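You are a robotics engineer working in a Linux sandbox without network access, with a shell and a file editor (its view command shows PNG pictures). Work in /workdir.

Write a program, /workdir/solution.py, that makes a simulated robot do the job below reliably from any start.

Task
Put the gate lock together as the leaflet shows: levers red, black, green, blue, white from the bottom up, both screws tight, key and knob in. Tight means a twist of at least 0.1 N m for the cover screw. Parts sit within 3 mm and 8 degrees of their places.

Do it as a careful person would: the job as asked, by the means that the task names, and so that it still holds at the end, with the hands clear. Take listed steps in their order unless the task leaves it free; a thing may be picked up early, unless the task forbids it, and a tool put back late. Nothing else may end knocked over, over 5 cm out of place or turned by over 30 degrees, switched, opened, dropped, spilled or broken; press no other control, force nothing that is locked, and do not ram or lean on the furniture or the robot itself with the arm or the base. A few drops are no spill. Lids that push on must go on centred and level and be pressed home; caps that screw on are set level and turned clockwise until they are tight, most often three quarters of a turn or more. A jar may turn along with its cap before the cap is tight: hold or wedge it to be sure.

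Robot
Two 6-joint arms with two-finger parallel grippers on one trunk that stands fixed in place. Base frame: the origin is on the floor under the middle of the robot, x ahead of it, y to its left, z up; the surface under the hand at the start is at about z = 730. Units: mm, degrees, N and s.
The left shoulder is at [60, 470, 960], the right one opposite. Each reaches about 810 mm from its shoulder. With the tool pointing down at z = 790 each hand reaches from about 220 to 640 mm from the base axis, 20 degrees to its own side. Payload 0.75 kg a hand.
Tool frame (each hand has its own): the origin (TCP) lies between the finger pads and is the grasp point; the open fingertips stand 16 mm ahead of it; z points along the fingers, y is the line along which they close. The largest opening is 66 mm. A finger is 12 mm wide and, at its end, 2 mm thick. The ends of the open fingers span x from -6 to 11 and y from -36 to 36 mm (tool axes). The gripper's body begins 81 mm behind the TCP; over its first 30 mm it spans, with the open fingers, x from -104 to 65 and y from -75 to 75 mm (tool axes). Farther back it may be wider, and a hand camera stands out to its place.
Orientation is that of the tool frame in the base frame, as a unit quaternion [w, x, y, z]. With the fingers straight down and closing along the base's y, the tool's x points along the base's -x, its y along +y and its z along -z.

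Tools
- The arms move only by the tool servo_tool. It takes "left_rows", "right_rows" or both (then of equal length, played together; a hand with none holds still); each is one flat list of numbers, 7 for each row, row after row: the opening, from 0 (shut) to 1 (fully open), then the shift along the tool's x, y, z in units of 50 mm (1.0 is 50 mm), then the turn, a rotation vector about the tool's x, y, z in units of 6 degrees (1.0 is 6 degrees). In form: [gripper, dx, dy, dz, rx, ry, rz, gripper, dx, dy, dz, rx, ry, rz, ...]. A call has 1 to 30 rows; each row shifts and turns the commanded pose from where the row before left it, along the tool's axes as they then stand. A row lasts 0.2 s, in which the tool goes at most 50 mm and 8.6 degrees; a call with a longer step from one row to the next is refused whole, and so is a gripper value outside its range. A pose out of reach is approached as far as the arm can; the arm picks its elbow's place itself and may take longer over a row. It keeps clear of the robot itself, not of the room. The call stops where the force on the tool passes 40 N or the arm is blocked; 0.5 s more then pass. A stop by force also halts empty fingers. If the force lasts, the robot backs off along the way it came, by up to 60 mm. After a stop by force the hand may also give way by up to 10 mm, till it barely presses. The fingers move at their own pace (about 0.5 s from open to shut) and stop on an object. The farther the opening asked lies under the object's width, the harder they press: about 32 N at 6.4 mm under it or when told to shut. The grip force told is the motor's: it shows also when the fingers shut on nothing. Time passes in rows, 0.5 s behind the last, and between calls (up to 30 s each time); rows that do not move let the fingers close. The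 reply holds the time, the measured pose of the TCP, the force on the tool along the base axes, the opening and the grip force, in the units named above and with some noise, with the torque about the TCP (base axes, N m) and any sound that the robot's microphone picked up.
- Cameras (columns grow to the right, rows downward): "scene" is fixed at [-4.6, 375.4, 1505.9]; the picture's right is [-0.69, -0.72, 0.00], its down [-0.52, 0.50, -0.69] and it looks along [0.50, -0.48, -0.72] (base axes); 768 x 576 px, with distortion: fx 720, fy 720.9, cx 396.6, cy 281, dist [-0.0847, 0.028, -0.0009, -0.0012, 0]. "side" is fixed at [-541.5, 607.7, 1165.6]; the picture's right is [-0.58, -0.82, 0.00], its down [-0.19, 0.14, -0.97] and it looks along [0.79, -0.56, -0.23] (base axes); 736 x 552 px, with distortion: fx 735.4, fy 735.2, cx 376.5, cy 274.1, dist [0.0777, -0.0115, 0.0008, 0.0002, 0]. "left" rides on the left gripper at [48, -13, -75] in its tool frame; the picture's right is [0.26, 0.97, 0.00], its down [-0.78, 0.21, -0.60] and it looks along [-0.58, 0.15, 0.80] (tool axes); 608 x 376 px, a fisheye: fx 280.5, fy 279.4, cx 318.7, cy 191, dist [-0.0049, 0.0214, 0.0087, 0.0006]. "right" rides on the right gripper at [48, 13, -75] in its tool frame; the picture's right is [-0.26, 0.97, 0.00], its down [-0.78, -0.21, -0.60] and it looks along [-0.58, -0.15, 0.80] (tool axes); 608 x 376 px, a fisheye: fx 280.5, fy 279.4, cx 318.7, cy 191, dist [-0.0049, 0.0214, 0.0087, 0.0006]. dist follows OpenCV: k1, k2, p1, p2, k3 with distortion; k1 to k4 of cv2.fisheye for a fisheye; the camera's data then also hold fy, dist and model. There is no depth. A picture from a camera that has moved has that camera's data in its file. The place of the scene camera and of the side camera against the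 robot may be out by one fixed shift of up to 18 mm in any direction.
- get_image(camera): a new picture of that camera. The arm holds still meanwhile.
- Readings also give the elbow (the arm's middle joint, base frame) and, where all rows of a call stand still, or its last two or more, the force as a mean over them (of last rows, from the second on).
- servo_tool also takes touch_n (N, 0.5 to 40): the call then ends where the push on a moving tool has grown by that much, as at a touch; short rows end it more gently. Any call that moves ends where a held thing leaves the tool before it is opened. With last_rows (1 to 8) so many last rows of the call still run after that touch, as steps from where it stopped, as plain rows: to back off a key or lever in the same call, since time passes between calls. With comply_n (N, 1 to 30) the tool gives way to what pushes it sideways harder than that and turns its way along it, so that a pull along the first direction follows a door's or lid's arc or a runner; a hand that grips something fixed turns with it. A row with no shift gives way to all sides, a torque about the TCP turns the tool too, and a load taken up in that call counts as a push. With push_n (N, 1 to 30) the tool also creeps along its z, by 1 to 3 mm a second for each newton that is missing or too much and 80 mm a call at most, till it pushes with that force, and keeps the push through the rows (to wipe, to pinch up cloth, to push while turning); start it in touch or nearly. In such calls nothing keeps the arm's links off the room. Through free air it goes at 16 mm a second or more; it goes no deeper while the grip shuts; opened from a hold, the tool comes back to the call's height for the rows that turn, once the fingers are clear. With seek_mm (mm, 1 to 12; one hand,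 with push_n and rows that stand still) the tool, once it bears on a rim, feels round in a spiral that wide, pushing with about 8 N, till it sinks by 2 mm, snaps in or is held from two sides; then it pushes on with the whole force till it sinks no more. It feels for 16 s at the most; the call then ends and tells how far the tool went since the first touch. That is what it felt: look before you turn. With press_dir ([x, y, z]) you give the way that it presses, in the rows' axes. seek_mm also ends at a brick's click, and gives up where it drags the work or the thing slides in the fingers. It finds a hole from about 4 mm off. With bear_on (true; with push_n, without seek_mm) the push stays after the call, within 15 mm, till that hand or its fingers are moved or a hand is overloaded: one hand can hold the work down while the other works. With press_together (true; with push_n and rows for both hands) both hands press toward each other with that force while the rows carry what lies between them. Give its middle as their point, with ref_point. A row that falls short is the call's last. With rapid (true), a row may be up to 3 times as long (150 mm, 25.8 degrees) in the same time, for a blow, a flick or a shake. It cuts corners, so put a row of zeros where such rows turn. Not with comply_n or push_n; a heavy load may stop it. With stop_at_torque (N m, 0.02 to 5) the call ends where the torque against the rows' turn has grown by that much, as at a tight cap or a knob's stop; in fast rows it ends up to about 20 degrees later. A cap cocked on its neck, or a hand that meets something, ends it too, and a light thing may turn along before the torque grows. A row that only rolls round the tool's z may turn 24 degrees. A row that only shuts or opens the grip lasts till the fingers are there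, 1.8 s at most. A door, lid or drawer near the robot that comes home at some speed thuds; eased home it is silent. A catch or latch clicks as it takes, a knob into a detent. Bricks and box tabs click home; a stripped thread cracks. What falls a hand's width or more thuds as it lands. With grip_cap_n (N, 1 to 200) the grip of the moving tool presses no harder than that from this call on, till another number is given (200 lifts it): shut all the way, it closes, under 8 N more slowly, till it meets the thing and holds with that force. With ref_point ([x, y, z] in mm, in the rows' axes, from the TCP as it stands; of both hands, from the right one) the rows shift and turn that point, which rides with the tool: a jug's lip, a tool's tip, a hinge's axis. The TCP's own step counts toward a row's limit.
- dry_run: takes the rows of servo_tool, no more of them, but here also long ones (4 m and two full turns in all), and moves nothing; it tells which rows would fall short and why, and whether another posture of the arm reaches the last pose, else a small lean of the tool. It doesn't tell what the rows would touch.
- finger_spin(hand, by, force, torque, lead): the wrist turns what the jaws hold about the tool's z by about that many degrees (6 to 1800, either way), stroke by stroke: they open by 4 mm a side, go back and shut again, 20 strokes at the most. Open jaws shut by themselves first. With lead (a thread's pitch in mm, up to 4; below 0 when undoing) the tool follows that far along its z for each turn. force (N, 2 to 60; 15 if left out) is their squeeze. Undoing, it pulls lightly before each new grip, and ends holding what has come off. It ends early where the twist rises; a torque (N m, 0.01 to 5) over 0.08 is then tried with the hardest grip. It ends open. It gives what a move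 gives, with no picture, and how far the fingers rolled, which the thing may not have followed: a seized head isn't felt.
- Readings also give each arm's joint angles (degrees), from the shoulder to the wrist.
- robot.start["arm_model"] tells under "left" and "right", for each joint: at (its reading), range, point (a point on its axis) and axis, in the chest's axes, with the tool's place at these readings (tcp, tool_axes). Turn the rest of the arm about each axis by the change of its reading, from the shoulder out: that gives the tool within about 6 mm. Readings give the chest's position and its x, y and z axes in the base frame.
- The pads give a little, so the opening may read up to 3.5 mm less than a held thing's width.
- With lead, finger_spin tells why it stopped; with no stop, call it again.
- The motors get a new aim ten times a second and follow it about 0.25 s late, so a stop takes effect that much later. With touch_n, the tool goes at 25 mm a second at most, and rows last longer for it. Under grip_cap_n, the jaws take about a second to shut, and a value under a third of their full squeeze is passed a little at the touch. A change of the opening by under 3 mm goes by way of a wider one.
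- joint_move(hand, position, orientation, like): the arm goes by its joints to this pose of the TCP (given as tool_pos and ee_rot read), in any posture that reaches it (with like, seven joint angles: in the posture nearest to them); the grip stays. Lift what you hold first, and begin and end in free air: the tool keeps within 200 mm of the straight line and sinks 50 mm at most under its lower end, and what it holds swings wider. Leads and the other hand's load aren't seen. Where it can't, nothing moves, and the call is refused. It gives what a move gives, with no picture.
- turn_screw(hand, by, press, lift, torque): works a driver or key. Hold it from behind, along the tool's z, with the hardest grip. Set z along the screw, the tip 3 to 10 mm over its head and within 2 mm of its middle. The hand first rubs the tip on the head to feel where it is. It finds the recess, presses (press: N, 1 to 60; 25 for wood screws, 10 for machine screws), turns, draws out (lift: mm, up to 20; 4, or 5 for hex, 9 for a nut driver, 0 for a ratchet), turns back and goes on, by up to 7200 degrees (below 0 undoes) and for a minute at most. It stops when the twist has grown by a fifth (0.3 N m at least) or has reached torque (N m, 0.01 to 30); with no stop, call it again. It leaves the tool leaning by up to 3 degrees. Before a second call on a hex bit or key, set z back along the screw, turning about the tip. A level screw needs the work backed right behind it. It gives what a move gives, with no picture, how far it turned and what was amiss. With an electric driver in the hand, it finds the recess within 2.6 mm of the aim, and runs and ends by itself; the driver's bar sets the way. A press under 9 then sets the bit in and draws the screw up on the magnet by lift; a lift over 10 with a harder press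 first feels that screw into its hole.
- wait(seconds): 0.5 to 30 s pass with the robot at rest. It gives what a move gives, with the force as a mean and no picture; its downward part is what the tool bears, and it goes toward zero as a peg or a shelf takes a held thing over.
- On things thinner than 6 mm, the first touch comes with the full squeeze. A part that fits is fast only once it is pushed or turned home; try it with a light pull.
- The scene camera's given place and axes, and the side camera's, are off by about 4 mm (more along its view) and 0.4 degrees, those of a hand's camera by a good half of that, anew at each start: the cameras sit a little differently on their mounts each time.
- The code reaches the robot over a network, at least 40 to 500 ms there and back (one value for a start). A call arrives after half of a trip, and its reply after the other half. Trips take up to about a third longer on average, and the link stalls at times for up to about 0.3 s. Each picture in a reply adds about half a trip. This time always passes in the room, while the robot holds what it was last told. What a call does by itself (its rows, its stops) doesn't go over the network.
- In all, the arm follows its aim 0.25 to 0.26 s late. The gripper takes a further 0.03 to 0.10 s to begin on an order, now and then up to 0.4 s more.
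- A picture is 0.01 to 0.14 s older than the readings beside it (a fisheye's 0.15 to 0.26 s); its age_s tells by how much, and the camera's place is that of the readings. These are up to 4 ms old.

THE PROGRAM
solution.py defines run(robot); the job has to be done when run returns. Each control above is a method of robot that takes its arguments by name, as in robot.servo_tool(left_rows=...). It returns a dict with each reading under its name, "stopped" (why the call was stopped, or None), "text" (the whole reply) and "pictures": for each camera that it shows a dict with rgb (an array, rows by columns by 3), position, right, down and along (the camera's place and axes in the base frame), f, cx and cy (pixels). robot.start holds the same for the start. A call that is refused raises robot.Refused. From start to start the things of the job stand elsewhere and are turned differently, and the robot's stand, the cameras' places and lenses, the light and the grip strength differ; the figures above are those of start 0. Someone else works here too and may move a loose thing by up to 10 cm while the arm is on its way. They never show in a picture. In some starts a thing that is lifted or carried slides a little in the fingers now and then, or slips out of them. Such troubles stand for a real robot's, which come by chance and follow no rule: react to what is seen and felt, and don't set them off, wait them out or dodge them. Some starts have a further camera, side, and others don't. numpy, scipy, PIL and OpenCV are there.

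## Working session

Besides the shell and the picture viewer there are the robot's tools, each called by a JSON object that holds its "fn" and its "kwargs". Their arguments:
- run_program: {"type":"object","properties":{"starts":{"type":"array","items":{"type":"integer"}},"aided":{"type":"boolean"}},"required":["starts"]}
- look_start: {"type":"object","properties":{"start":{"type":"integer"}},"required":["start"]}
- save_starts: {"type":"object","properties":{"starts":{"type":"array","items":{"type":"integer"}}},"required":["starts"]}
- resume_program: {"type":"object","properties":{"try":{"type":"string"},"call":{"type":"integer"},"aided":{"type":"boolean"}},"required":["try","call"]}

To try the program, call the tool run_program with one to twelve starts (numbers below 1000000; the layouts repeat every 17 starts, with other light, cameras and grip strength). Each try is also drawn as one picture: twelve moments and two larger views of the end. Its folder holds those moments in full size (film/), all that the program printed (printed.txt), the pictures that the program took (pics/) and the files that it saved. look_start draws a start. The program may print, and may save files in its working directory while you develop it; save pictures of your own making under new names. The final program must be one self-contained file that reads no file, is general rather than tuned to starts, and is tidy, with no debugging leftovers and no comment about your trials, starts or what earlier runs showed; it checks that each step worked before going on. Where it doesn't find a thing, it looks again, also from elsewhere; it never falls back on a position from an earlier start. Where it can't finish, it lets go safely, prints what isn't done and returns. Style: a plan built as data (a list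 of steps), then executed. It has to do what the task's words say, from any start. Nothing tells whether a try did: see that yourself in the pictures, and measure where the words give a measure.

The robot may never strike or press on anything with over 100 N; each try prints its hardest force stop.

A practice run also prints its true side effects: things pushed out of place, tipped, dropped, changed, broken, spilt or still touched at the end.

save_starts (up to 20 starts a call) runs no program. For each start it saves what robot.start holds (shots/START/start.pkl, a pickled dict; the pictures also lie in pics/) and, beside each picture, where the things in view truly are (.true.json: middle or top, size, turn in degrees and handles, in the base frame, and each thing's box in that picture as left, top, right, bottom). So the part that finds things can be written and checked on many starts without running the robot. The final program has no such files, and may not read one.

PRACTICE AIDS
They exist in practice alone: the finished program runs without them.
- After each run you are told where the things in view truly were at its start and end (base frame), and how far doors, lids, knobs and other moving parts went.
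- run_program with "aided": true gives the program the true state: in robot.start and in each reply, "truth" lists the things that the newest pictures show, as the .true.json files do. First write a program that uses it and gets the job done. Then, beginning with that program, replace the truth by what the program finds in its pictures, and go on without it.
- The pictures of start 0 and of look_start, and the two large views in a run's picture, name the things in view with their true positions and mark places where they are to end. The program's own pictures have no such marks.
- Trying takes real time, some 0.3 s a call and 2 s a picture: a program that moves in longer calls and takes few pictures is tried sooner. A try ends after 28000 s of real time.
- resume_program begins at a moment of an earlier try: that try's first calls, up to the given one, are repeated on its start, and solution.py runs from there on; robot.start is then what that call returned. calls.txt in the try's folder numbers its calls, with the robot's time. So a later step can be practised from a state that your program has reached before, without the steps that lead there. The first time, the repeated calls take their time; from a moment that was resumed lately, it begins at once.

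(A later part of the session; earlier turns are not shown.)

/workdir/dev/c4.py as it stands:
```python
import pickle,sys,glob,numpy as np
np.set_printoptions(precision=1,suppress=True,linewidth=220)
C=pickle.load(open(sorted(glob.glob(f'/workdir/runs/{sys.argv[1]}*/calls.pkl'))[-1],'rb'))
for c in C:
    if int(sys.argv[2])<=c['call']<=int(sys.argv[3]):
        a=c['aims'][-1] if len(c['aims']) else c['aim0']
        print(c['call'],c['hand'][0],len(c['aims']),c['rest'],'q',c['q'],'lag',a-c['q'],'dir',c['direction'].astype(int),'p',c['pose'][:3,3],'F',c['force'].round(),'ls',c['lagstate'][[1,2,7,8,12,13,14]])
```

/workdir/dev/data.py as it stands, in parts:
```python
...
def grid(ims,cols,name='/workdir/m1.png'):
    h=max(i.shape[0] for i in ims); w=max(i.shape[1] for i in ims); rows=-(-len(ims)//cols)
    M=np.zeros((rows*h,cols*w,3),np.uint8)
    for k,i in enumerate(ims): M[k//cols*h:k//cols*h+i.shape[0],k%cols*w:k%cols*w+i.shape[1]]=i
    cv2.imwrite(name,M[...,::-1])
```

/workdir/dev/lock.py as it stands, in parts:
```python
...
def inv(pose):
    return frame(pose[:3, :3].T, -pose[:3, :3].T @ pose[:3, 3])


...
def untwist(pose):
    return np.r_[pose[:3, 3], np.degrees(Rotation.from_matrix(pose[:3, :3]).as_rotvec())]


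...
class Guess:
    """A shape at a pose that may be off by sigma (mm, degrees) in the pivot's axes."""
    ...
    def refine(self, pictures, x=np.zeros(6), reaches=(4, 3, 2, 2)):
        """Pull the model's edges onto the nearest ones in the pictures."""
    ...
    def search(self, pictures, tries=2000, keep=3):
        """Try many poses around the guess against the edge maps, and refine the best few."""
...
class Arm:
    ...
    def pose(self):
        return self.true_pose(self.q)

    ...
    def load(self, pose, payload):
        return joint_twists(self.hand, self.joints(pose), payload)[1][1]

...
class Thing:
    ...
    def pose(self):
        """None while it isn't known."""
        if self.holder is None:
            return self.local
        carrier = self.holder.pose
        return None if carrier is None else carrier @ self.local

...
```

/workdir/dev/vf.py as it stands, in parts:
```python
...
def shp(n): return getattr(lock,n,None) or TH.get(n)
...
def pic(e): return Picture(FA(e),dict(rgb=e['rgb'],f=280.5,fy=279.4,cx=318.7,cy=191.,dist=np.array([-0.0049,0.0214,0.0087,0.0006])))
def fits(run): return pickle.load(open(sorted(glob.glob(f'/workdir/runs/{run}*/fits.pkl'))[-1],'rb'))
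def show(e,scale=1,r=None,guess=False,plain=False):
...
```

```bash
cd /workdir; ls runs/043_start31 runs/043_start31/film | head -50; cat runs/043_start31/printed.txt | head -40; ls shots | head -30; python3 - <<'E'
import json
t=json.load(open('/workdir/shots/0/pics/000_scene.true.json'))
print(json.dumps(t)[:2500])
E
```

```text
runs/043_start31:
calls.pkl
calls.txt
ck0.pkl
ck1.pkl
ck2.pkl
ck3.pkl
ck4.pkl
ck5.pkl
ck6.pkl
ck7.pkl
ck8.pkl
ck99.pkl
dbg.txt
film
film.png
fits.pkl
pics
printed.txt
solution.py
start.pkl

runs/043_start31/film:
00_0s.png
01_19s.png
02_68s.png
03_86s.png
04_104s.png
05_121s.png
06_154s.png
07_183s.png
08_217s.png
09_257s.png
10_304s.png
11_342s.png
put the latch in: the latch isn't where it was
put the latch in: the latch isn't in its place
put the latch in: the hands can't get at the latch
put the latch in: the hands can't get at the latch
put the latch in: the latch isn't where it was
FAILED 8 from call 213
end 267 338.5
cpu 93
0
1
10
11
12
13
14
15
16
2
3
4
5
6
7
8
9
{"time_s": 0.0, "things": [{"name": "lock case", "centre": [466.0, -105.0, 748.0], "size": [170.0, 120.0, 37.0], "yaw": -89.0, "tilt": 0, "foot_top_z": [730.0, 767.0], "box": [340, 254, 483, 375]}, {"name": "dead bolt", "centre": [419.0, -334.0, 742.0], "size": [156.0, 26.0, 25.0], "yaw": -77.0, "tilt": 0, "foot_top_z": [730.0, 755.0], "box": [507, 217, 567, 291]}, {"name": "brass ward ring", "centre": [555.0, -1.0, 734.0], "size": [19.0, 19.0, 9.0], "yaw": 26.0, "tilt": 0, "foot_top_z": [730.0, 739.0], "box": [311, 314, 325, 327]}, {"name": "red-marked lock lever", "centre": [595.0, 205.0, 746.0], "size": [77.0, 36.0, 4.0], "yaw": -88.0, "tilt": 0, "foot_top_z": [744.0, 748.0], "box": [152, 354, 206, 401]}, {"name": "black-marked lock lever", "centre": [442.0, 199.0, 746.0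], "size": [77.0, 32.0, 4.0], "yaw": -88.0, "tilt": 0, "foot_top_z": [744.0, 748.0], "box": [216, 423, 282, 480]}, {"name": "green-marked lock lever", "centre": [648.0, 207.0, 746.0], "size": [77.0, 34.0, 4.0], "yaw": -88.0, "tilt": 0, "foot_top_z": [744.0, 748.0], "box": [157, 334, 184, 364]}, {"name": "blue-marked lock lever", "centre": [493.0, 201.0, 746.0], "size": [77.0, 33.0, 4.0], "yaw": -88.0, "tilt": 0, "foot_top_z": [744.0, 748.0], "box": [196, 399, 255, 452]}, {"name": "white-marked lock lever", "centre": [543.0, 203.0, 746.0], "size": [77.0, 38.0, 4.0], "yaw": -88.0, "tilt": 0, "foot_top_z": [744.0, 748.0], "box": [170, 376, 230, 423]}, {"name": "bevelled latch", "centre": [328.0, -416.0, 742.0], "size": [144.0, 32.0, 24.0], "yaw": -91.0, "tilt": 0, "foot_top_z": [730.0, 754.0], "box": [578, 230, 641, 290]}, {"name": "brass follower", "centre": [375.0, 137.0, 743.0], "size": [27.0, 22.0, 25.0], "yaw": -24.0, "tilt": 0, "foot_top_z": [730.0, 755.0], "box": [314, 442, 335, 470]}, {"name": "lock cover plate", "centre": [550.0, -357.0, 751.0], "size": [170.0, 120.0, 15.0], "yaw": -88.0, "tilt": 0, "foot_top_z": [744.0, 759.0], "box": [423, 171, 539, 243]}, {"name": "gate key", "centre": [608.0, -89.0, 779.0], "size": [10.0, 36.0, 86.0], "yaw": -80.0, "tilt": 0, "foot_top_z": [736.0, 822.0], "box": [326, 226, 349, 263]}, {"name": "brass door knob", "centre": [343.0, -248.0, 767.0], "size": [46.0, 46.0, 75.0], "yaw": 119.0, "tilt": 0, "foot_top_z": [730.0, 805.0], "box": [531, 270, 564, 315]}, {"name": "cover screw", "centre": [360.0, 29.0, 742.0], "size": [11.0, 11.0, 24.0], "yaw": 164.0, "tilt": 0, "foot_top_z": [730.0, 754.0], "box": [392, 404, 401, 419]}, {"name": "cover screw"
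```

```bash
cd /workdir; awk '/^STEP 8/{p=1} p' runs/043_start31/dbg.txt | sed -e 's/  */ /g; s/\[ /[/g; s/ \]/]/g' | cut -c1-150 | head -48; cd dev; OMP_NUM_THREADS=1 python3 vf.py 043_start31 137,141,143,146 1.5
```

```text
STEP 8 put the latch in call 213 t 258.2
 move right lean 0 w 18 cost 2.9 True [339.92 -360.1 730.] [463.85 -94.51 742.97]
 #124 c216 LATCH 0.07/52 [-1.08 -1.39 0.01 0.11 0.04 -1.63]
 #125 c216 LATCH 0.04/19 [3.89 -18.33 -0. 0.02 -0.01 9.23]
 SETBACK 216 the latch isn't where it was
 grip left 40.2 -> 40.1 0.0
 #126 c224 LATCH 0.78/432 [-0.52 -0.61 -0.55 -0.27 -0.11 -0.09]
 #127 c224 LATCH 0.77/278 [-0.3 -0.16 -0.25 -0.07 0.1 -0.11]
 #128 c224 LATCH 0.72/210 [-0.09 -0.49 -0.25 -0.18 0.04 0.29]
 find latch True [290.95 -302.22 730. 0. 0. -78.41]
 move right lean 10 w 18 cost 3.8 True [290.95 -302.22 730.] [463.85 -94.51 742.97]
 #129 c226 LATCH 0.78/591 [-0.4 0.46 -0.55 0.8 0.3 -0.1]
 #130 c226 LATCH 0.78/590 [-0.39 0.46 -0.55 0.79 0.3 -0.1]
 approach 5 [0.29 -0.14 -0.26] [-0.26 0.07 0.24]
 lower [0.01 -0.18 0.25] [0.6 0.7 1.9]
 reach [0.01 -0.18 0.25]
 grip right 0 -> 17.5 32.6
 #131 c233 LATCH 0.77/664 [-0.28 -0.02 -0.82 -2.09 0.43 -0.18]
 #132 c233 LATCH 0.77/663 [-0.28 -0.03 -0.84 -2.17 0.44 -0.19]
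 move right lean 10 w 18 cost 1.0 True [290.03 -303.56 774.2] [463.85 -94.51 742.97]
 #133 c235 LATCH 0.68/580 [-0.2 -0. -0.78 -1.85 0.37 -0.22]
 #134 c235 LATCH 0.68/585 [-0.2 -0.01 -0.8 -2. 0.38 -0.24]
 #135 c235 CASE 0.67/910 [1.51 0.76 0.65 -0.15 -0.02 -0.28]
 #136 c235 CASE 0.67/909 [1.51 0.76 0.65 -0.15 -0.02 -0.28]
 aim [0.53 -0.6 56.65 0.9 4.33 -0.11]
 approach 15 [-1.5 -0.99 0.09] [0.06 0.01 -0.33]
 #137 c237 LATCH 0.72/600 [-0.29 0.08 -0.36 -2.05 0.28 -0.21]
 #138 c237 LATCH 0.72/608 [-0.28 0.05 -0.38 -2.2 0.29 -0.24]
 #139 c237 CASE 0.66/1004 [0.15 -0.15 -0.28 -0.01 -0.16 0.08]
 #140 c237 CASE 0.66/1005 [0.15 -0.15 -0.28 -0.01 -0.16 0.07]
 aim [2.8 -1.42 38.15 -0.21 3.01 -0.24]
 approach 5 [1.13 -0.33 -0.4] [0.03 -0.02 0.13]
 approach 5 [0.27 0.62 0.55] [-0.11 -0.11 0.14]
 lineup [-0.32 -0.03 0.2] [-3.1 -2.9 -2.2] [43. 51. 61. -7. 73. -43.]
 lower [-0.08 -1.36 -0.34] [-0.6 -1.9 -1.6]
 #141 c247 LATCH 0.72/603 [-0.16 -0.01 -0.13 -1.44 -0.06 -0.13]
 #142 c247 LATCH 0.73/608 [-0.15 -0.01 -0.11 -1.59 -0.1 -0.14]
 #143 c247 CASE 0.69/1351 [2.24 0.57 -1.6 -0.32 0.06 -0.49]
 #144 c247 CASE 0.69/1351 [2.24 0.56 -1.6 -0.32 0.05 -0.5]
 aim [2.18 0.33 10.05 0.76 0.07 -0.25]
 adjusted [0.7 0.43 1.07]
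 grip right 22.5 -> 23.3 0.0
 #145 c250 CASE 0.66/1349 [-2.62 0.97 2.04 0.06 0.08 0.86]
 #146 c250 CASE 0.66/1350 [-2.63 0.97 2.04 0.06 0.08 0.87]
 #147 c250 LATCH 0.80/623 [3.8 -0.47 1.3 -0.4 2.61 0.86]
 #148 c250 LATCH 0.80/608 [3.97 -0.5 1.51 -0.25 3.02 0.96]
 seated latch None [33.45 44.12 5.24 -0.3 2.62 0.46]
 SETBACK 250 the latch isn't in its place
```

View /workdir/m1.png

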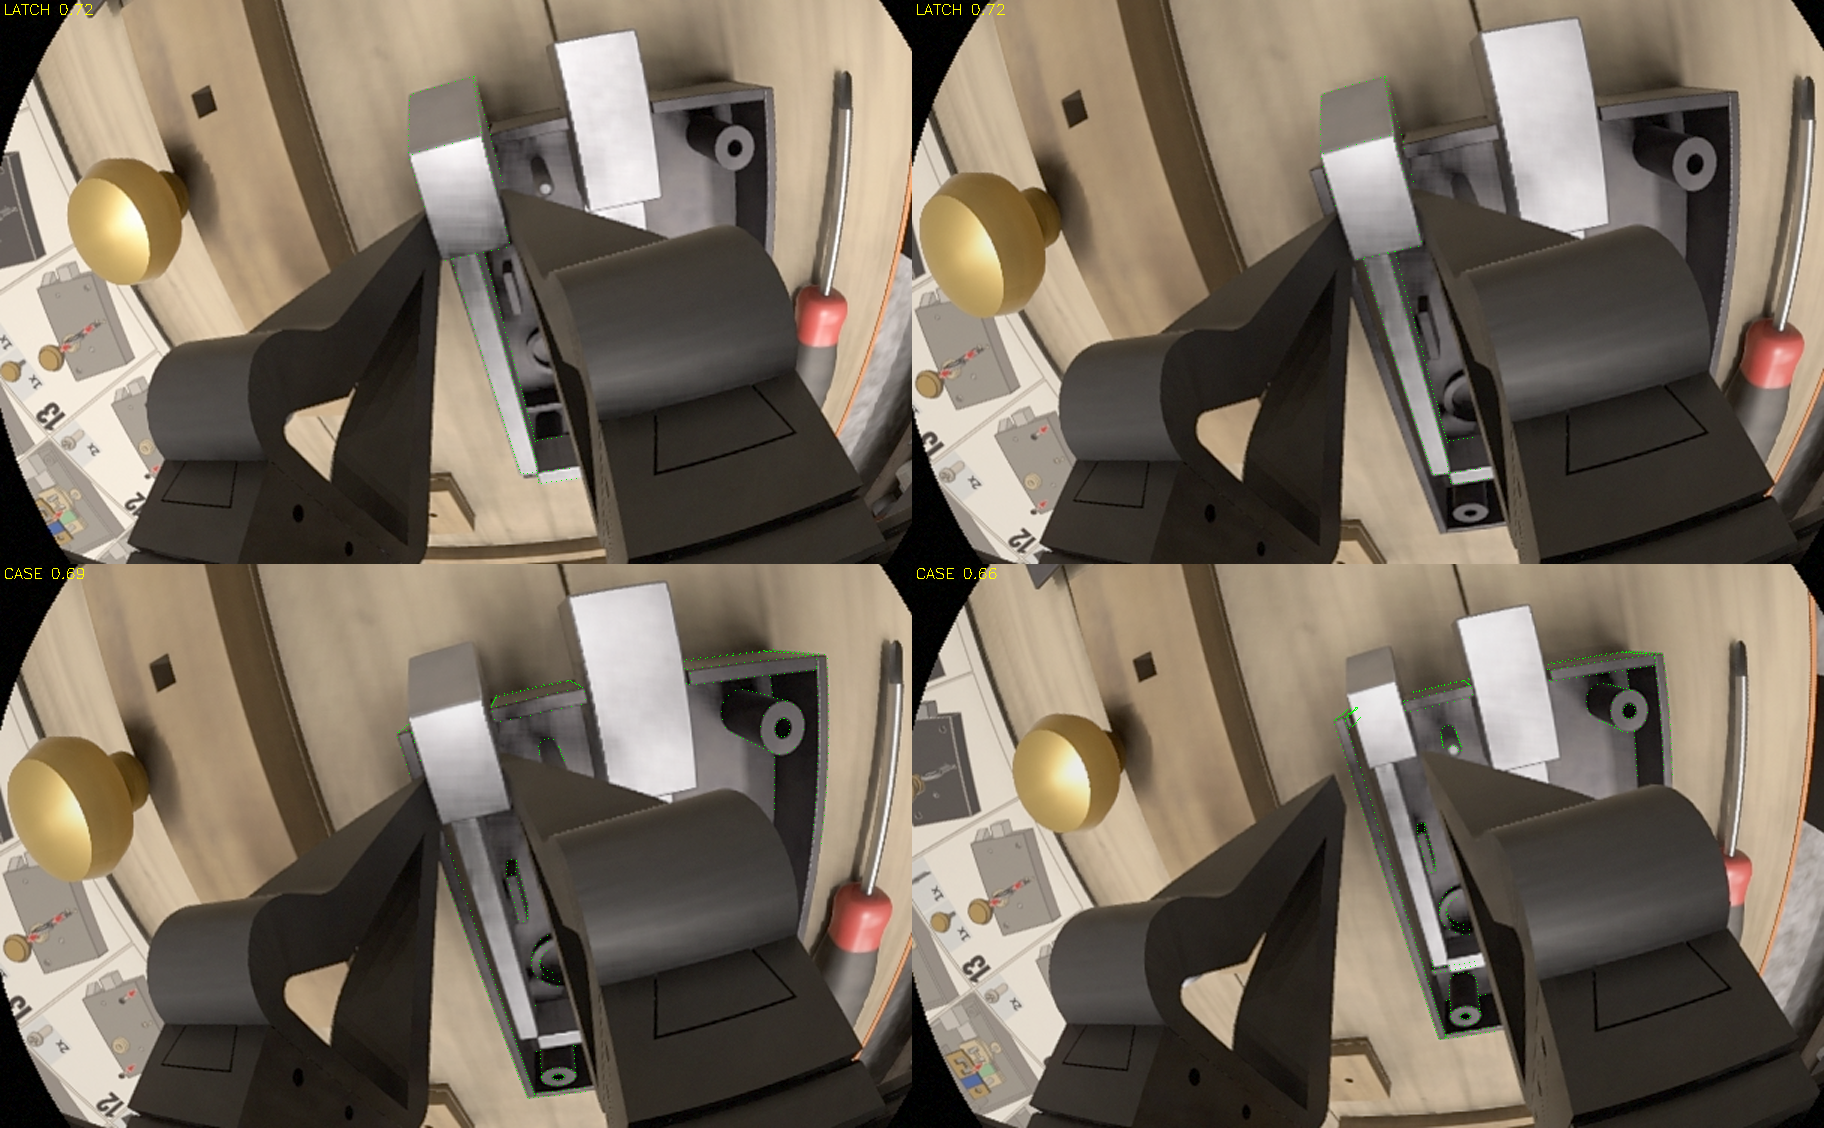

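```bash
cd /workdir; cat dev/ed.py; grep -n "COVER 0\.[0-4]" runs/043_start18/dbg.txt | sed -e 's/  */ /g' | head -30; cat dev/dry.py
```

```text
def sub(f,a,b,n=1):
    f='/workdir/'+f; s=open(f).read(); assert a in s,(f,a); open(f,'w').write(s.replace(a,b) if n==0 else s.replace(a,b,n))
def between(f,a,b,new):
    f='/workdir/'+f; s=open(f).read(); i=s.index(a); j=s.index(b,i) if b else len(s); open(f,'w').write(s[:i]+new+s[j:])
634: #293 c651 COVER 0.36/294 [-0.27 -4.23 -0.42 0.07 -0.73 -1.48]
635: #294 c651 COVER 0.45/384 [-2.67 -4.34 -0.86 -1.6 -1.27 2.11]
639: #295 c661 COVER 0.29/258 [ 9.99 0.45 2.11 -0.91 -0.59 -3.14]
640: #296 c661 COVER 0.29/258 [10. 0.52 2.1 -0.9 -0.58 -3.15]
'''kinematic dry run of the plan on surveyed scenes'''
from util import *
import sys,lock,traceback
def install(sc):
    for a in sc.arms:
        a.lag=Lag(a.hand); a.robot=None; a.held=None; a.as_gripped=None; a.opening=66; a.twist=0; a.guess_aim()
    old=sc.things; sc.things={t.name:t for t in lock_parts()}
    for n,t in sc.things.items(): t.local,t.home,t.landmark=old[n].local,old[n].local,old[n].landmark
N={'calls':0,'rows':0,'looks':0}; OUT=[]
def play(s,rows,**o):
    N['calls']+=1; N['rows']+=len(rows); q=s.aim.copy()
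    for _ in range(3): q=s.aim-s.lag.predict(q,s.direction)
    s.q=q; s.width=max(s.opening,s.held_width if s.held else 0); s.twist=0.15
Arm.play=play
_follow=Arm.follow
def follow(s,path,*a,**k):
    qs=[s.q]+list(path); m=min(min((q-JOINT_LOW).min(),(JOINT_HIGH-q).min()) for q in path)
    if m<0: OUT.append(f'LIM{m:.0f}')
    solids=SC.solids(*[t for t in SC.things.values() if s.held and s.held.carries(t)]); worst=9
    for p,q in zip(qs,qs[1:]):
        for x in np.linspace(p,q,2+int(np.abs(p-q).max()/4))[1:]:
            worst=min(worst,SC.clearance(apply(s.true_pose(x),hand_points(s.opening or s.width)),solids,9))
    if worst<-1.5 and s.opening>0: OUT.append(f'HIT{worst:.0f}')
    return _follow(s,path,*a,**k)
Arm.follow=follow
def look(s): N['looks']+=1
Arm.look=look
Scene.see=Scene.see_held=lambda s,*a:True
Scene.see_seated=Scene.see_turn=lambda s,*a:None
lock.grips=lambda a,w:True
def loc(s,n):
    t=s.scene.things[n]
    if t.pose is None: raise Setback('lost '+n)
    return t
Hands.locate=loc
_pick=Hands.pick
def pick(s,t,m):
    OUT.append(f'{"" if t.name==PART else t.name[:4]+"@"}{m.arm.hand[0]}{angle(m.grasp.pose[:3,2],-UP):.0f}{"*" if m.grasp.width!=t.grasps[0].width else ""}/{m.cost:.0f}'); _pick(s,t,m)
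Hands.pick=pick
_drag=Hands.drag
def drag(s,a,step): OUT.append(f'drag{np.linalg.norm(step):.0f}'); _drag(s,a,step)
Hands.drag=drag
_st=Planner.stance
def stance(s,h):
    r=_st(s,h); OUT.append(f'{r[0].hand[0]}{r[1]}'); return r
Planner.stance=stance
if __name__=='__main__':
  for s in map(int,sys.argv[1].split(',')):
    SC,P,G=pickle.load(open(f'sc{s}.pkl','rb')); install(SC); t=time.process_time()
    H=Hands.__new__(Hands); H.scene=SC; H.arms={a.hand:a for a in SC.arms}; H.planner=Planner(SC); line=[]
    for k in N: N[k]=0
    for st in PLAN[1:]+[Withdraw()]:
        PART=getattr(st,'part',''); OUT.clear()
        try: st.run(H)
        except Setback as e:
            OUT.append(f'FAIL({e})')
            for a in SC.arms:
                if a.held: a.held.put(a.held.pose); a.hold(None)
            if isinstance(st,Insert): SC.things[st.part].put(SC.things[st.base].pose@st.seat,SC.things[st.base])
        line.append((PART[:3] if isinstance(st,Insert) else type(st).__name__[:2])+':'+'>'.join(dict.fromkeys(OUT)))
    print(s,' '.join(line),N,round(time.process_time()-t),flush=True)
```

```bash
cd /workdir/dev; cat > b4.py <<'E'
from vf import *
L=fits('043_start18')
ims=[]
for i in (293,294,296):
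    e=L[i]; p=pic(e); sh=shp(e['name']); sol=[(shp(n),T) for n,T in e['solids'] if shp(n)]
    print(i,np.round(e['sigma'],1))
    for tries,keep in ((2000,3),(8000,6),(30000,10)):
        t=time.process_time()
        f=Guess(sh,e['guess'],e['pivot'],e['sigma'],sol).search([p],tries,keep)
        print(tries,round(f.score,2),round(f.support),untwist(inv(e['pivot'])@f.pose@inv(e['guess'])@e['pivot']),round(time.process_time()-t,2))
    ims.append(show(e,1.4,guess=True)); ims.append(show(dict(e,fit=f.pose,score=f.score),1.4))
grid(ims[2:],2)
E
OMP_NUM_THREADS=1 python3 b4.py
```

```text
293 [2.7 2.5 0.6 0.4 0.4 2. ]
2000 0.36 294 [-0.27 -4.23 -0.42  0.07 -0.73 -1.48] 0.27
8000 0.36 296 [-0.19 -4.36 -0.35  0.06 -0.75 -1.54] 0.18
30000 0.36 293 [-0.31 -4.2  -0.44  0.04 -0.74 -1.43] 0.36
294 [6.6 6.5 0.6 0.4 0.4 5.4]
2000 0.45 384 [-2.67 -4.34 -0.86 -1.6  -1.27  2.11] 0.2
8000 0.38 315 [ 0.47 -4.47  0.34  0.2  -0.88 -1.84] 0.13
30000 0.45 384 [-2.72 -4.39 -0.93 -1.58 -1.25  2.11] 0.33
296 [6.6 6.5 0.6 0.4 0.4 5.4]
2000 0.29 258 [10.    0.52  2.1  -0.9  -0.58 -3.15] 0.21
8000 0.31 281 [ 9.98 -0.33  1.92 -0.57 -0.49 -3.46] 0.24
30000 0.3 268 [ 9.96 -0.01  2.06 -0.73 -0.56 -3.16] 0.36
```

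View /workdir/m1.png

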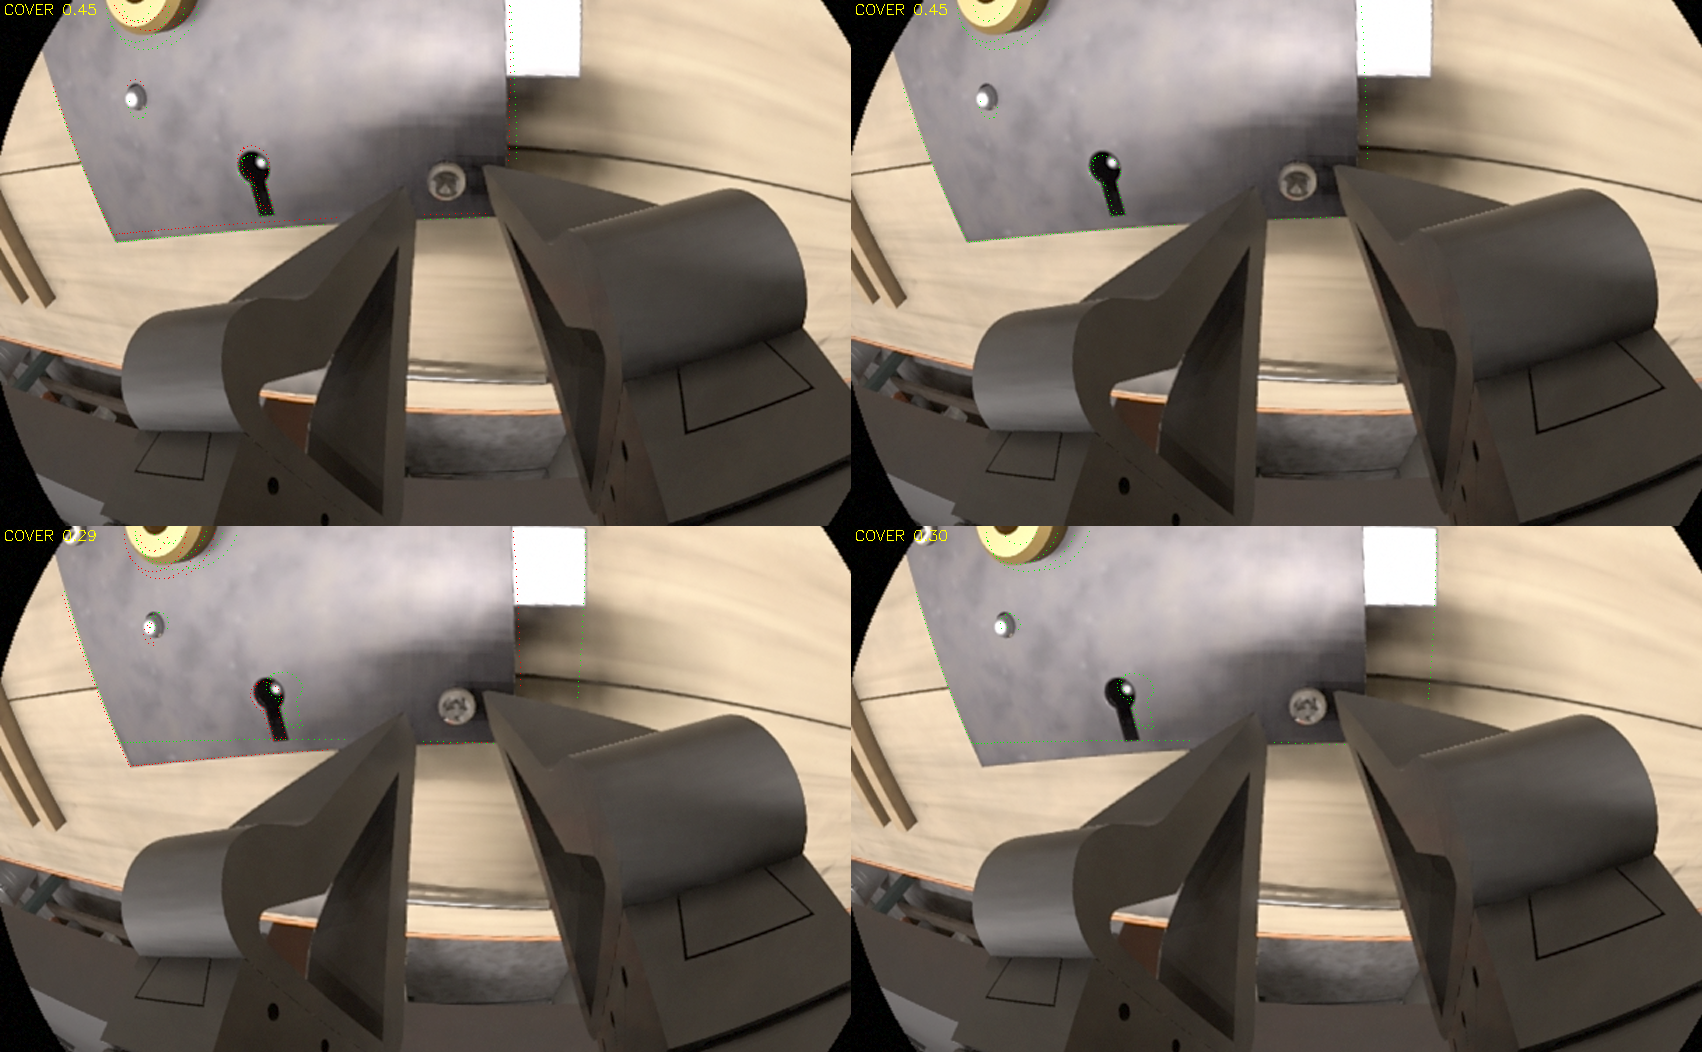

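```bash
cd /workdir/dev; cat > b4.py <<'E'
from vf import *
L=fits('043_start18')
ims=[]
for i in (289,291,294,296):
    e=L[i]; p=pic(e); sh=shp(e['name']); sol=[(shp(n),T) for n,T in e['solids'] if shp(n)]
    print(i,e['call'],e['name'],np.round(e['sigma'],1),round(e['score'],2))
    for tries,keep in ((2000,3),(10000,6)):
        t=time.process_time()
        f=Guess(sh,e['guess'],e['pivot'],(6,6,3,2,2,5),sol).search([p],tries,keep)
        print(tries,round(f.score,2),round(f.support),untwist(inv(e['pivot'])@f.pose@inv(e['guess'])@e['pivot']),untwist(f.pose),round(time.process_time()-t,2))
    ims.append(show(dict(e,fit=f.pose,score=f.score),1.4))
grid(ims,2)
E
OMP_NUM_THREADS=1 python3 b4.py; sed -n 615,642p ../runs/043_start18/dbg.txt | sed -e 's/  */ /g' | cut -c1-200
```

```text
289 648 COVER [2.7 2.6 0.6 0.4 0.4 2. ] 0.57
2000 0.55 481 [ 0.2   0.9  -0.73  0.18 -0.24 -0.47] [409.33 -61.16 758.55   0.15  -0.71 -85.02] 0.19
10000 0.55 468 [-0.14  2.63 -1.11 -0.3  -0.15 -0.05] [410.97 -60.66 758.18  -0.17  -0.28 -84.6 ] 0.15
291 648 SCREW [0.8 0.8 0.4 0.5 0.5 1.5] 0.52
2000 0.69 59 [ 2.91 -0.48 -3.17 -1.12 -0.88  0.1 ] [ 376.06 -133.35  742.94   -1.39   -1.51    5.17] 0.08
10000 0.69 59 [ 2.95 -0.48 -3.21 -1.1  -0.9   0.07] [ 376.1  -133.34  742.9    -1.37   -1.53    5.13] 0.05
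294 651 COVER [6.6 6.5 0.6 0.4 0.4 5.4] 0.45
2000 0.55 462 [ 1.43  0.05  4.22 -4.56 -2.91  2.88] [408.75 -63.02 762.17  -5.63   0.34 -82.01] 0.14
10000 0.54 460 [ 1.64  0.12  4.49 -4.48 -3.03  2.94] [408.85 -63.23 762.44  -5.65   0.19 -81.94] 0.16
296 661 COVER [6.6 6.5 0.6 0.4 0.4 5.4] 0.29
2000 0.36 350 [ 8.76  3.19  5.66 -1.6  -2.86 -2.47] [408.22 -67.11 761.    -5.41  -1.71 -85.32] 0.15
10000 0.36 348 [ 8.66  3.34  5.81 -1.74 -3.01 -2.42] [408.35 -67.02 761.14  -5.63  -1.74 -85.26] 0.19
 approach 15 [-0.28 -2.68 -4.52] [ 0.26 0.14 -0.02]
 #285 c636 SCREW 0.45/59 [ 0.46 0.09 0.47 -0.1 -1.14 -0.03]
 #286 c636 SCREW 0.62/97 [ 7.22 0.51 -1.15 -0.31 20.84 -0.48]
 #287 c636 COVER 0.73/713 [-0.28 0.38 0.22 0.22 -0.02 -0.31]
 #288 c636 COVER 0.73/713 [-0.28 0.38 0.22 0.22 -0.02 -0.31]
 aim [ 2.44 -12.38 19.62 -19.3 18.34 89.66]
 approach 5 [ 1.2 -0.77 1.36] [ 0.18 -0.06 -0.1 ]
 approach 5 [ 0.34 -1.14 0.73] [-0.08 0.19 0.26]
 lineup [ 0.58 -1.27 1.32] [1.3 0.4 1.2] [ 61. 30. 116. -80. 35. 128.]
 lower [ 0.63 -0.87 0.64] [-5.3 -6.9 6.1]
 grip right 16 -> 15.7 0.1
 #289 c648 COVER 0.57/491 [ 0.21 0.96 -0.83 0.24 -0.2 -0.38]
 #290 c648 COVER 0.54/465 [-0.16 2.55 -1.04 -0.33 -0.18 -0.08]
 #291 c648 SCREW 0.52/48 [-0.82 0.43 0.37 -0.02 -0.05 -0.07]
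 #292 c648 SCREW 0.71/56 [ 3.13 -0.36 -3.13 -0.38 -2.51 2.22]
 seated second screw None [ 66.87 -42.76 -10.57 -0. 0. 90. ]
 TRUE 14 second screw [array([ -68.6, 42.1, 25. , -116. ]), array([ 65.5, -42.9, 31. , -148. ])]
STEP 15 tighten the second screw call 648 t 852.2
 stance right 2 460
 #293 c651 COVER 0.36/294 [-0.27 -4.23 -0.42 0.07 -0.73 -1.48]
 #294 c651 COVER 0.45/384 [-2.67 -4.34 -0.86 -1.6 -1.27 2.11]
 approach 4 [-0.45 0.97 -1.12] [-0.01 0. 0.08]
 grip right 0 -> 9.5 33.3
 grip right 21 -> 20.6 0.0
 #295 c661 COVER 0.29/258 [ 9.99 0.45 2.11 -0.91 -0.59 -3.14]
 #296 c661 COVER 0.29/258 [10. 0.52 2.1 -0.9 -0.58 -3.15]
 SETBACK 661 the cover isn't where it was
 grip left 26.2 -> 26.1 0.2
```

View /workdir/m1.png

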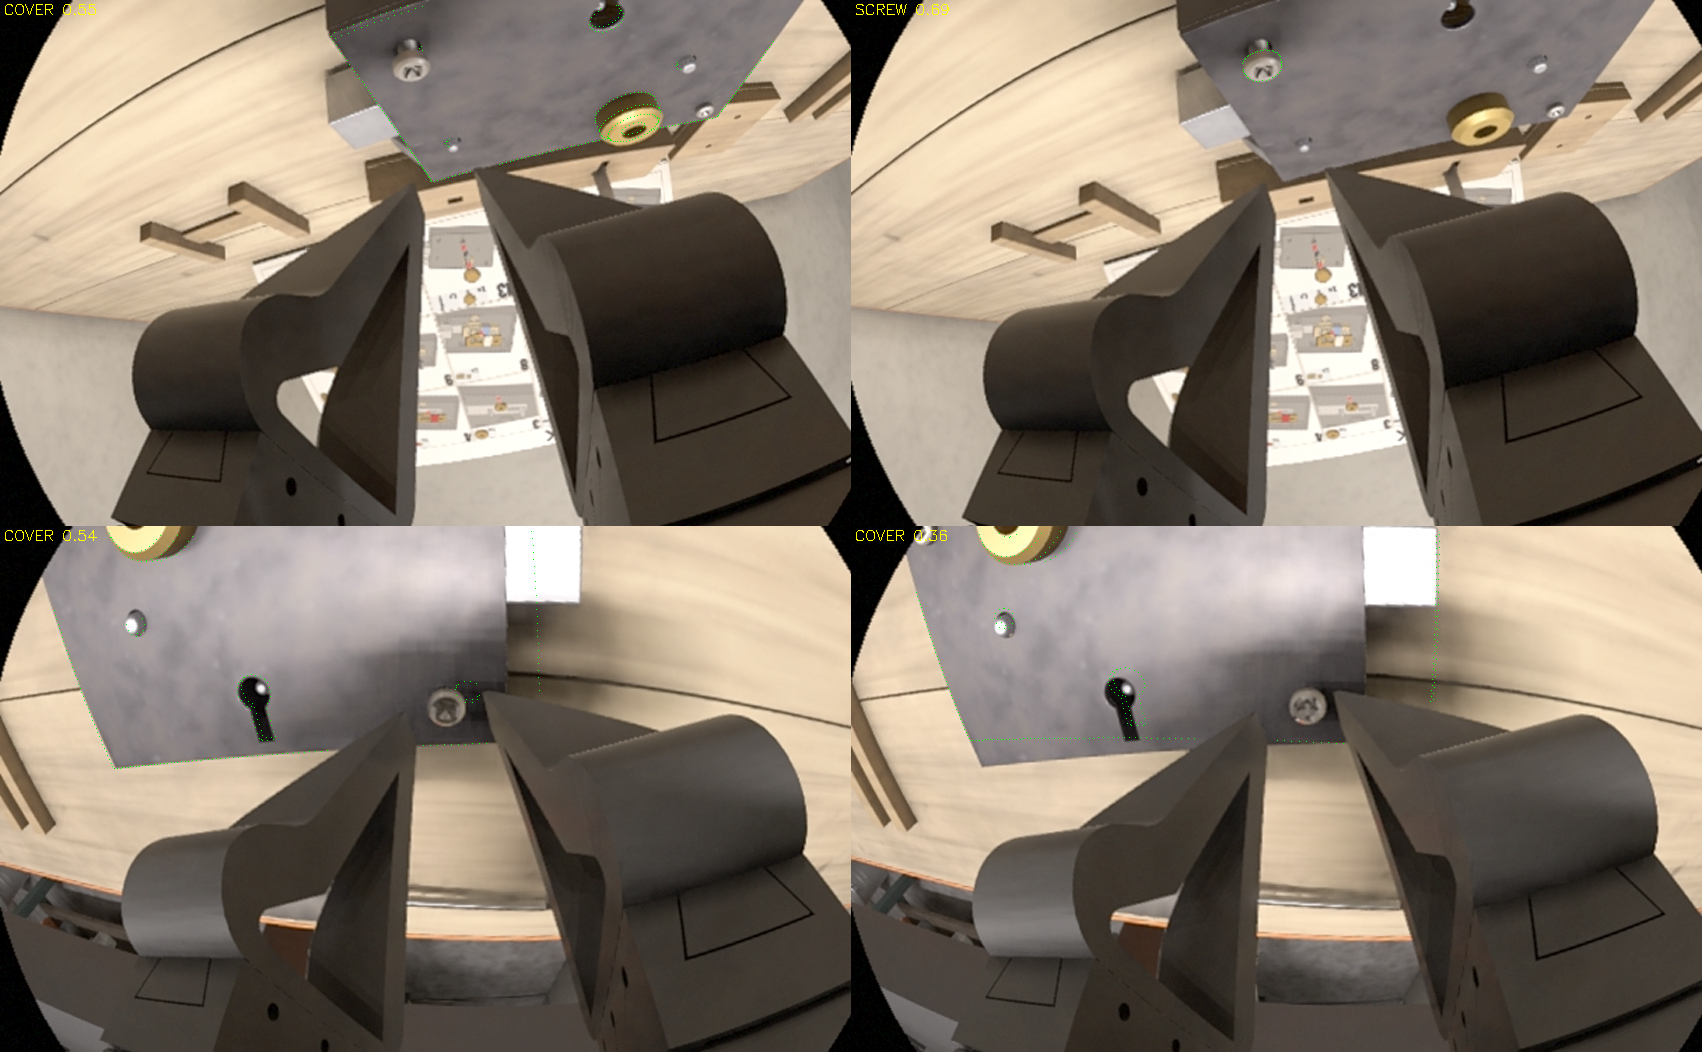

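```bash
cd /workdir/dev; cat > b4.py <<'E'
from vf import *
from scipy.optimize import least_squares
L=fits('043_start18')
st=pickle.load(open('/workdir/runs/043_start18/start.pkl','rb')); d=st['pictures']['right']; print({k:d[k] for k in('f','fy','cx','cy','dist')})
ims=[]
for i in (294,296):
    e=L[i]; p=pic(e); sh=shp(e['name']); sol=[(shp(n),T) for n,T in e['solids'] if shp(n)]
    p.focal=np.array([d['f'],d['fy']]); p.centre=np.array([d['cx'],d['cy']]); p.distortion=d['dist']
    rng=np.random.default_rng(0); g=Guess(sh,e['guess'],e['pivot'],(8,8,5,4,4,8),sol)
    F=sorted((g.refine([p],rng.normal(size=6)*(5,5,3,2,2,5),(16,12,8,5,3,2,2)) for _ in range(60)),key=lambda f:-f.score)
    for f in F[:3]: print(round(f.score,2),untwist(inv(e['pivot'])@f.pose@inv(e['guess'])@e['pivot']),untwist(f.pose))
    ims.append(show(dict(e,fit=F[0].pose,score=F[0].score),1.4))
grid(ims,2)
E
OMP_NUM_THREADS=1 python3 b4.py; python3 c4.py 043_start18 646 662 | cut -c1-200
```

```text
{'f': 280.5, 'fy': 279.4, 'cx': 318.7, 'cy': 191.0, 'dist': array([-0.  ,  0.02,  0.01,  0.  ])}
0.57 [ 3.13 -0.05  5.43 -3.23 -2.8   2.91] [408.94 -64.66 763.36  -4.48  -0.55 -81.99]
0.57 [ 3.6  -0.04  5.76 -2.99 -2.74  2.92] [409.01 -65.1  763.68  -4.24  -0.68 -81.98]
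0.55 [ 1.55  0.1   4.38 -4.53 -2.98  2.92] [408.81 -63.15 762.33  -5.66   0.26 -81.96]
0.39 [ 0.29 -1.14  3.84 -5.76 -5.28  3.75] [402.14 -60.23 759.37 -10.56  -0.43 -78.79]
0.39 [ -9.54   6.09 -11.65  -0.84  -0.8   -4.02] [408.97 -49.82 744.16  -3.27  -0.62 -86.95]
0.39 [ 0.37 -1.01  4.15 -5.76 -5.41  3.81] [402.29 -60.3  759.66 -10.65  -0.53 -78.72]
646 r 0 1 q [ 61.4  31.9 116.1 -82.2  35.  130.5] lag [ 0.2 -0.4 -0.4 -0.4 -0.3  0.4] dir [ 1  1 -1 -1  0  1] p [ 367.3 -132.4  782.9] F [ 0.  0. -0.] ls [ 1.4  1.  -1.7 -0.5  0.   0.   0. ]
647 r 3 1 q [ 61.5  25.3 116.1 -73.3  36.5 119.6] lag [-0.1 -2.1  0.4 -0.4 -0.   0.5] dir [ 0 -1  1  1  1 -1] p [ 367.7 -131.2  826.1] F [ 1.  1. -3.] ls [ 1.4  1.  -1.7 -0.5  0.   0.   0. ]
649 r 9 1 q [46.7 32.5 94.4  0.5 51.4 -0.3] lag [-0.3 -0.5 -0.4  0.3  0.2 -0.3] dir [ 0  1  1  0 -1  0] p [ 370.2 -134.   801.9] F [-0. -0.  2.] ls [ 1.4  1.  -1.7 -0.4  0.   0.   0. ]
652 r 1 0 q [  45.6   34.3   93.     2.7   52.1 -152.9] lag [-0.3 -0.6 -0.6  0.4  0.6 -0.2] dir [-1  1 -1  1  1 -1] p [ 372.5 -134.4  793.1] F [-2. -2. -0.] ls [ 1.4  1.  -1.7 -0.4  0.   0.   0. ]
653 r 1 0 q [  45.6   34.7   93.1    2.6   51.2 -152.8] lag [ 0.3 -0.8  0.7 -0.4 -0.5  0.7] dir [ 1  1  1 -1 -1  1] p [ 373.6 -133.6  789.7] F [ 0. -0.  2.] ls [ 1.4  1.  -1.7 -0.4  0.   0.   0. ]
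654 r 1 0 q [  46.1   35.    94.2    1.5   49.4 -151.3] lag [ 0.  -0.8  0.2 -0.1 -0.1 -0.1] dir [ 1  1  1 -1 -1  1] p [ 371.5 -134.1  783.1] F [-0.  1.  1.] ls [ 1.4  1.  -1.7 -0.4  0.   0.   0. ]
655 r 1 0 q [  46.3   35.    94.6    0.9   48.7 -150.7] lag [ 0.1 -1.6  0.4 -0.2 -0.8  0. ] dir [ 1  0  1 -1 -1  1] p [ 371.3 -134.8  781.5] F [ 0.  1. -1.] ls [ 1.4  1.  -1.7 -0.4  0.   0.   0. ]
656 r 0 1 q [  46.5   34.8   95.1    0.7   47.8 -150.4] lag [-0.1 -1.5 -0.1  0.   0.4 -0.2] dir [ 1  0  1 -1 -1  1] p [ 370.6 -133.   781. ] F [ 3.  4. -1.] ls [ 1.4  1.  -1.7 -0.4  0.   0.   0. ]
658 r 0 1 q [ 46.6  34.8  95.1   0.8  47.9 149.3] lag [-0.2 -1.4 -0.2 -0.1  0.2  0.1] dir [ 1  0  1 -1 -1  1] p [ 369.4 -133.9  781.1] F [ 1.  2. -0.] ls [ 1.4  1.  -1.7 -0.4  0.   0.   0. ]
659 r 1 0 q [ 46.6  32.   95.2   0.8  49.7 149.3] lag [ 0.  -2.  -0.9  0.   0.8 -0. ] dir [ 0 -1 -1  0  1  0] p [ 370.8 -132.8  802.4] F [ 1.  1. -1.] ls [ 1.4  1.  -1.7 -0.4  0.   0.   0. ]
662 l 0 1 q [ -7.1 -10.5 127.2   2.5  62.2  -8.3] lag [-0.  -0.3 -0.6  0.  -0.   0. ] dir [ 1 -1  1  1 -1 -1] p [329.  442.3 932.2] F [-0.  0.  1.] ls [ 1.   0.9 -1.2 -0.6  0.   0.   0. ]
```

View /workdir/m1.png

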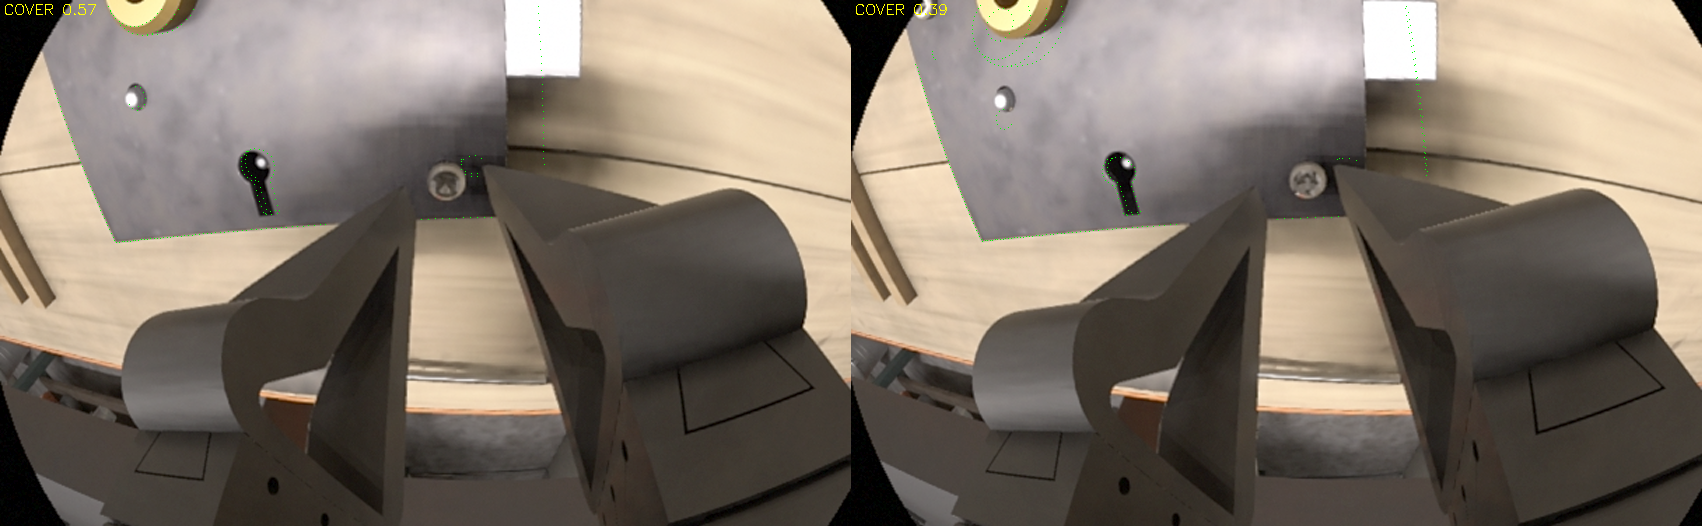

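```bash
cd /workdir; awk '/^STEP 13/{p=1} /^STEP 14/{p=0} p' runs/043_start18/dbg.txt | grep -v "#" | sed -e 's/  */ /g; s/\[ /[/g; s/ \]/]/g' | cut -c1-150 | tail -52; tail -5 runs/043_start18/calls.txt; ls runs/043_start18
```

```text
 grip left 21 -> 20.5 0.1
 approach 4 [0.5 0.08 0.65] [0.05 0.25 0.03]
 grip left 0 -> 9.8 33.0
 grip left 21 -> 21.0 0.1
 approach 4 [1.02 0.46 0.09] [-0.03 -0.02 0.11]
 grip left 0 -> 9.5 32.8
 grip left 21 -> 20.5 0.2
 approach 4 [-0.47 2.64 -1.84] [-0.22 -0.43 0.02]
 grip left 0 -> 9.5 33.1
 grip left 21 -> 20.9 0.9
 approach 4 [-0.53 0.85 -0.67] [0.11 -0.38 0.01]
 grip left 0 -> 9.2 33.3
 grip left 21 -> 21.2 0.0
 approach 4 [-0.44 -0.09 -0.84] [0.15 -0.08 -0.01]
 grip left 0 -> 9.0 32.7
 grip left 21 -> 20.8 0.1
 approach 4 [0.97 0.04 -0.27] [0.25 0.16 -0.03]
 grip left 0 -> 9.7 33.3
 grip left 21 -> 21.5 0.1
 approach 4 [0.74 0.63 2.96] [0.14 -0.11 0.25]
 grip left 0 -> 9.3 33.4
 twist 0.078 60 [-5.4 6.2 3.9] [([410.0, -63.0, 748.0], -85.0), ([447.0, 9.0, 755.0], -24.0)]
 grip left 21 -> 21.7 0.9
 approach 4 [0.25 -0.14 -0.17] [-0.06 -0.14 -0.16]
 grip left 0 -> 9.0 32.8
 twist 0.105 -12 [-0.1 -1.6 5.5] [([410.0, -63.0, 748.0], -85.0), ([447.0, 9.0, 755.0], -100.0)]
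 grip left 21 -> 21.0 0.1
 approach 4 [-0.13 0.04 -1.43] [-0.19 0.21 0.15]
 grip left 0 -> 9.8 32.3
 twist 0.14 -13 [-2.2 1.4 2.1] [([410.0, -63.0, 748.0], -85.0), ([447.0, 9.0, 755.0], -108.0)]
 grip left 21 -> 21.8 0.4
 approach 4 [-0.28 0.26 -1.09] [0.14 0.08 -0.01]
 grip left 0 -> 9.6 32.9
 twist 0.108 -13 [-0.4 0.3 4.1] [([410.0, -63.0, 748.0], -85.0), ([447.0, 9.0, 755.0], -109.0)]
 grip left 21 -> 21.1 0.4
 approach 4 [-0.57 -0.07 0.14] [0.09 -0.08 0.19]
 grip left 0 -> 9.4 33.4
 twist 0.095 -13 [-4.2 2.4 5.5] [([411.0, -63.0, 748.0], -85.0), ([447.0, 9.0, 755.0], -109.0)]
 grip left 21 -> 21.0 0.0
 approach 4 [0.13 0.42 -2.19] [-0.22 0.16 0.21]
 grip left 0 -> 9.2 33.4
 twist 0.087 -13 [-2. 0.3 6.4] [([411.0, -63.0, 748.0], -85.0), ([447.0, 9.0, 755.0], -109.0)]
 grip left 21 -> 20.9 0.0
 approach 4 [0.48 0.76 -0.75] [0.08 -0.05 0.03]
 grip left 0 -> 9.5 33.0
 twist 0.097 -12 [-4.2 4.1 1.8] [([411.0, -63.0, 748.0], -85.0), ([447.0, 9.0, 755.0], -109.0)]
 grip left 21 -> 21.6 0.0
 approach 4 [1.01 0.68 -0.4] [-0.15 -0.06 0.11]
 grip left 0 -> 9.2 33.1
 twist 0.216 5 [-3.2 2.1 1.4] [([411.0, -63.0, 748.0], -85.0), ([447.0, 9.0, 755.0], -110.0)]
 grip left 21 -> 21.0 0.1
 TRUE 13 first screw [array([-68.6, 42.1, 25. , -110.])]
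778 1045.7 s servo_tool
779 1046.8 s servo_tool
780 1047.9 s servo_tool
781 1049.6 s servo_tool
782 1052.8 s servo_tool
calls.pkl
calls.txt
ck0.pkl
ck1.pkl
ck10.pkl
ck11.pkl
ck12.pkl
ck13.pkl
ck14.pkl
ck15.pkl
ck2.pkl
ck3.pkl
ck4.pkl
ck5.pkl
ck6.pkl
ck7.pkl
ck8.pkl
ck9.pkl
ck99.pkl
dbg.txt
film
film.png
fits.pkl
pics
printed.txt
solution.py
start.pkl
```

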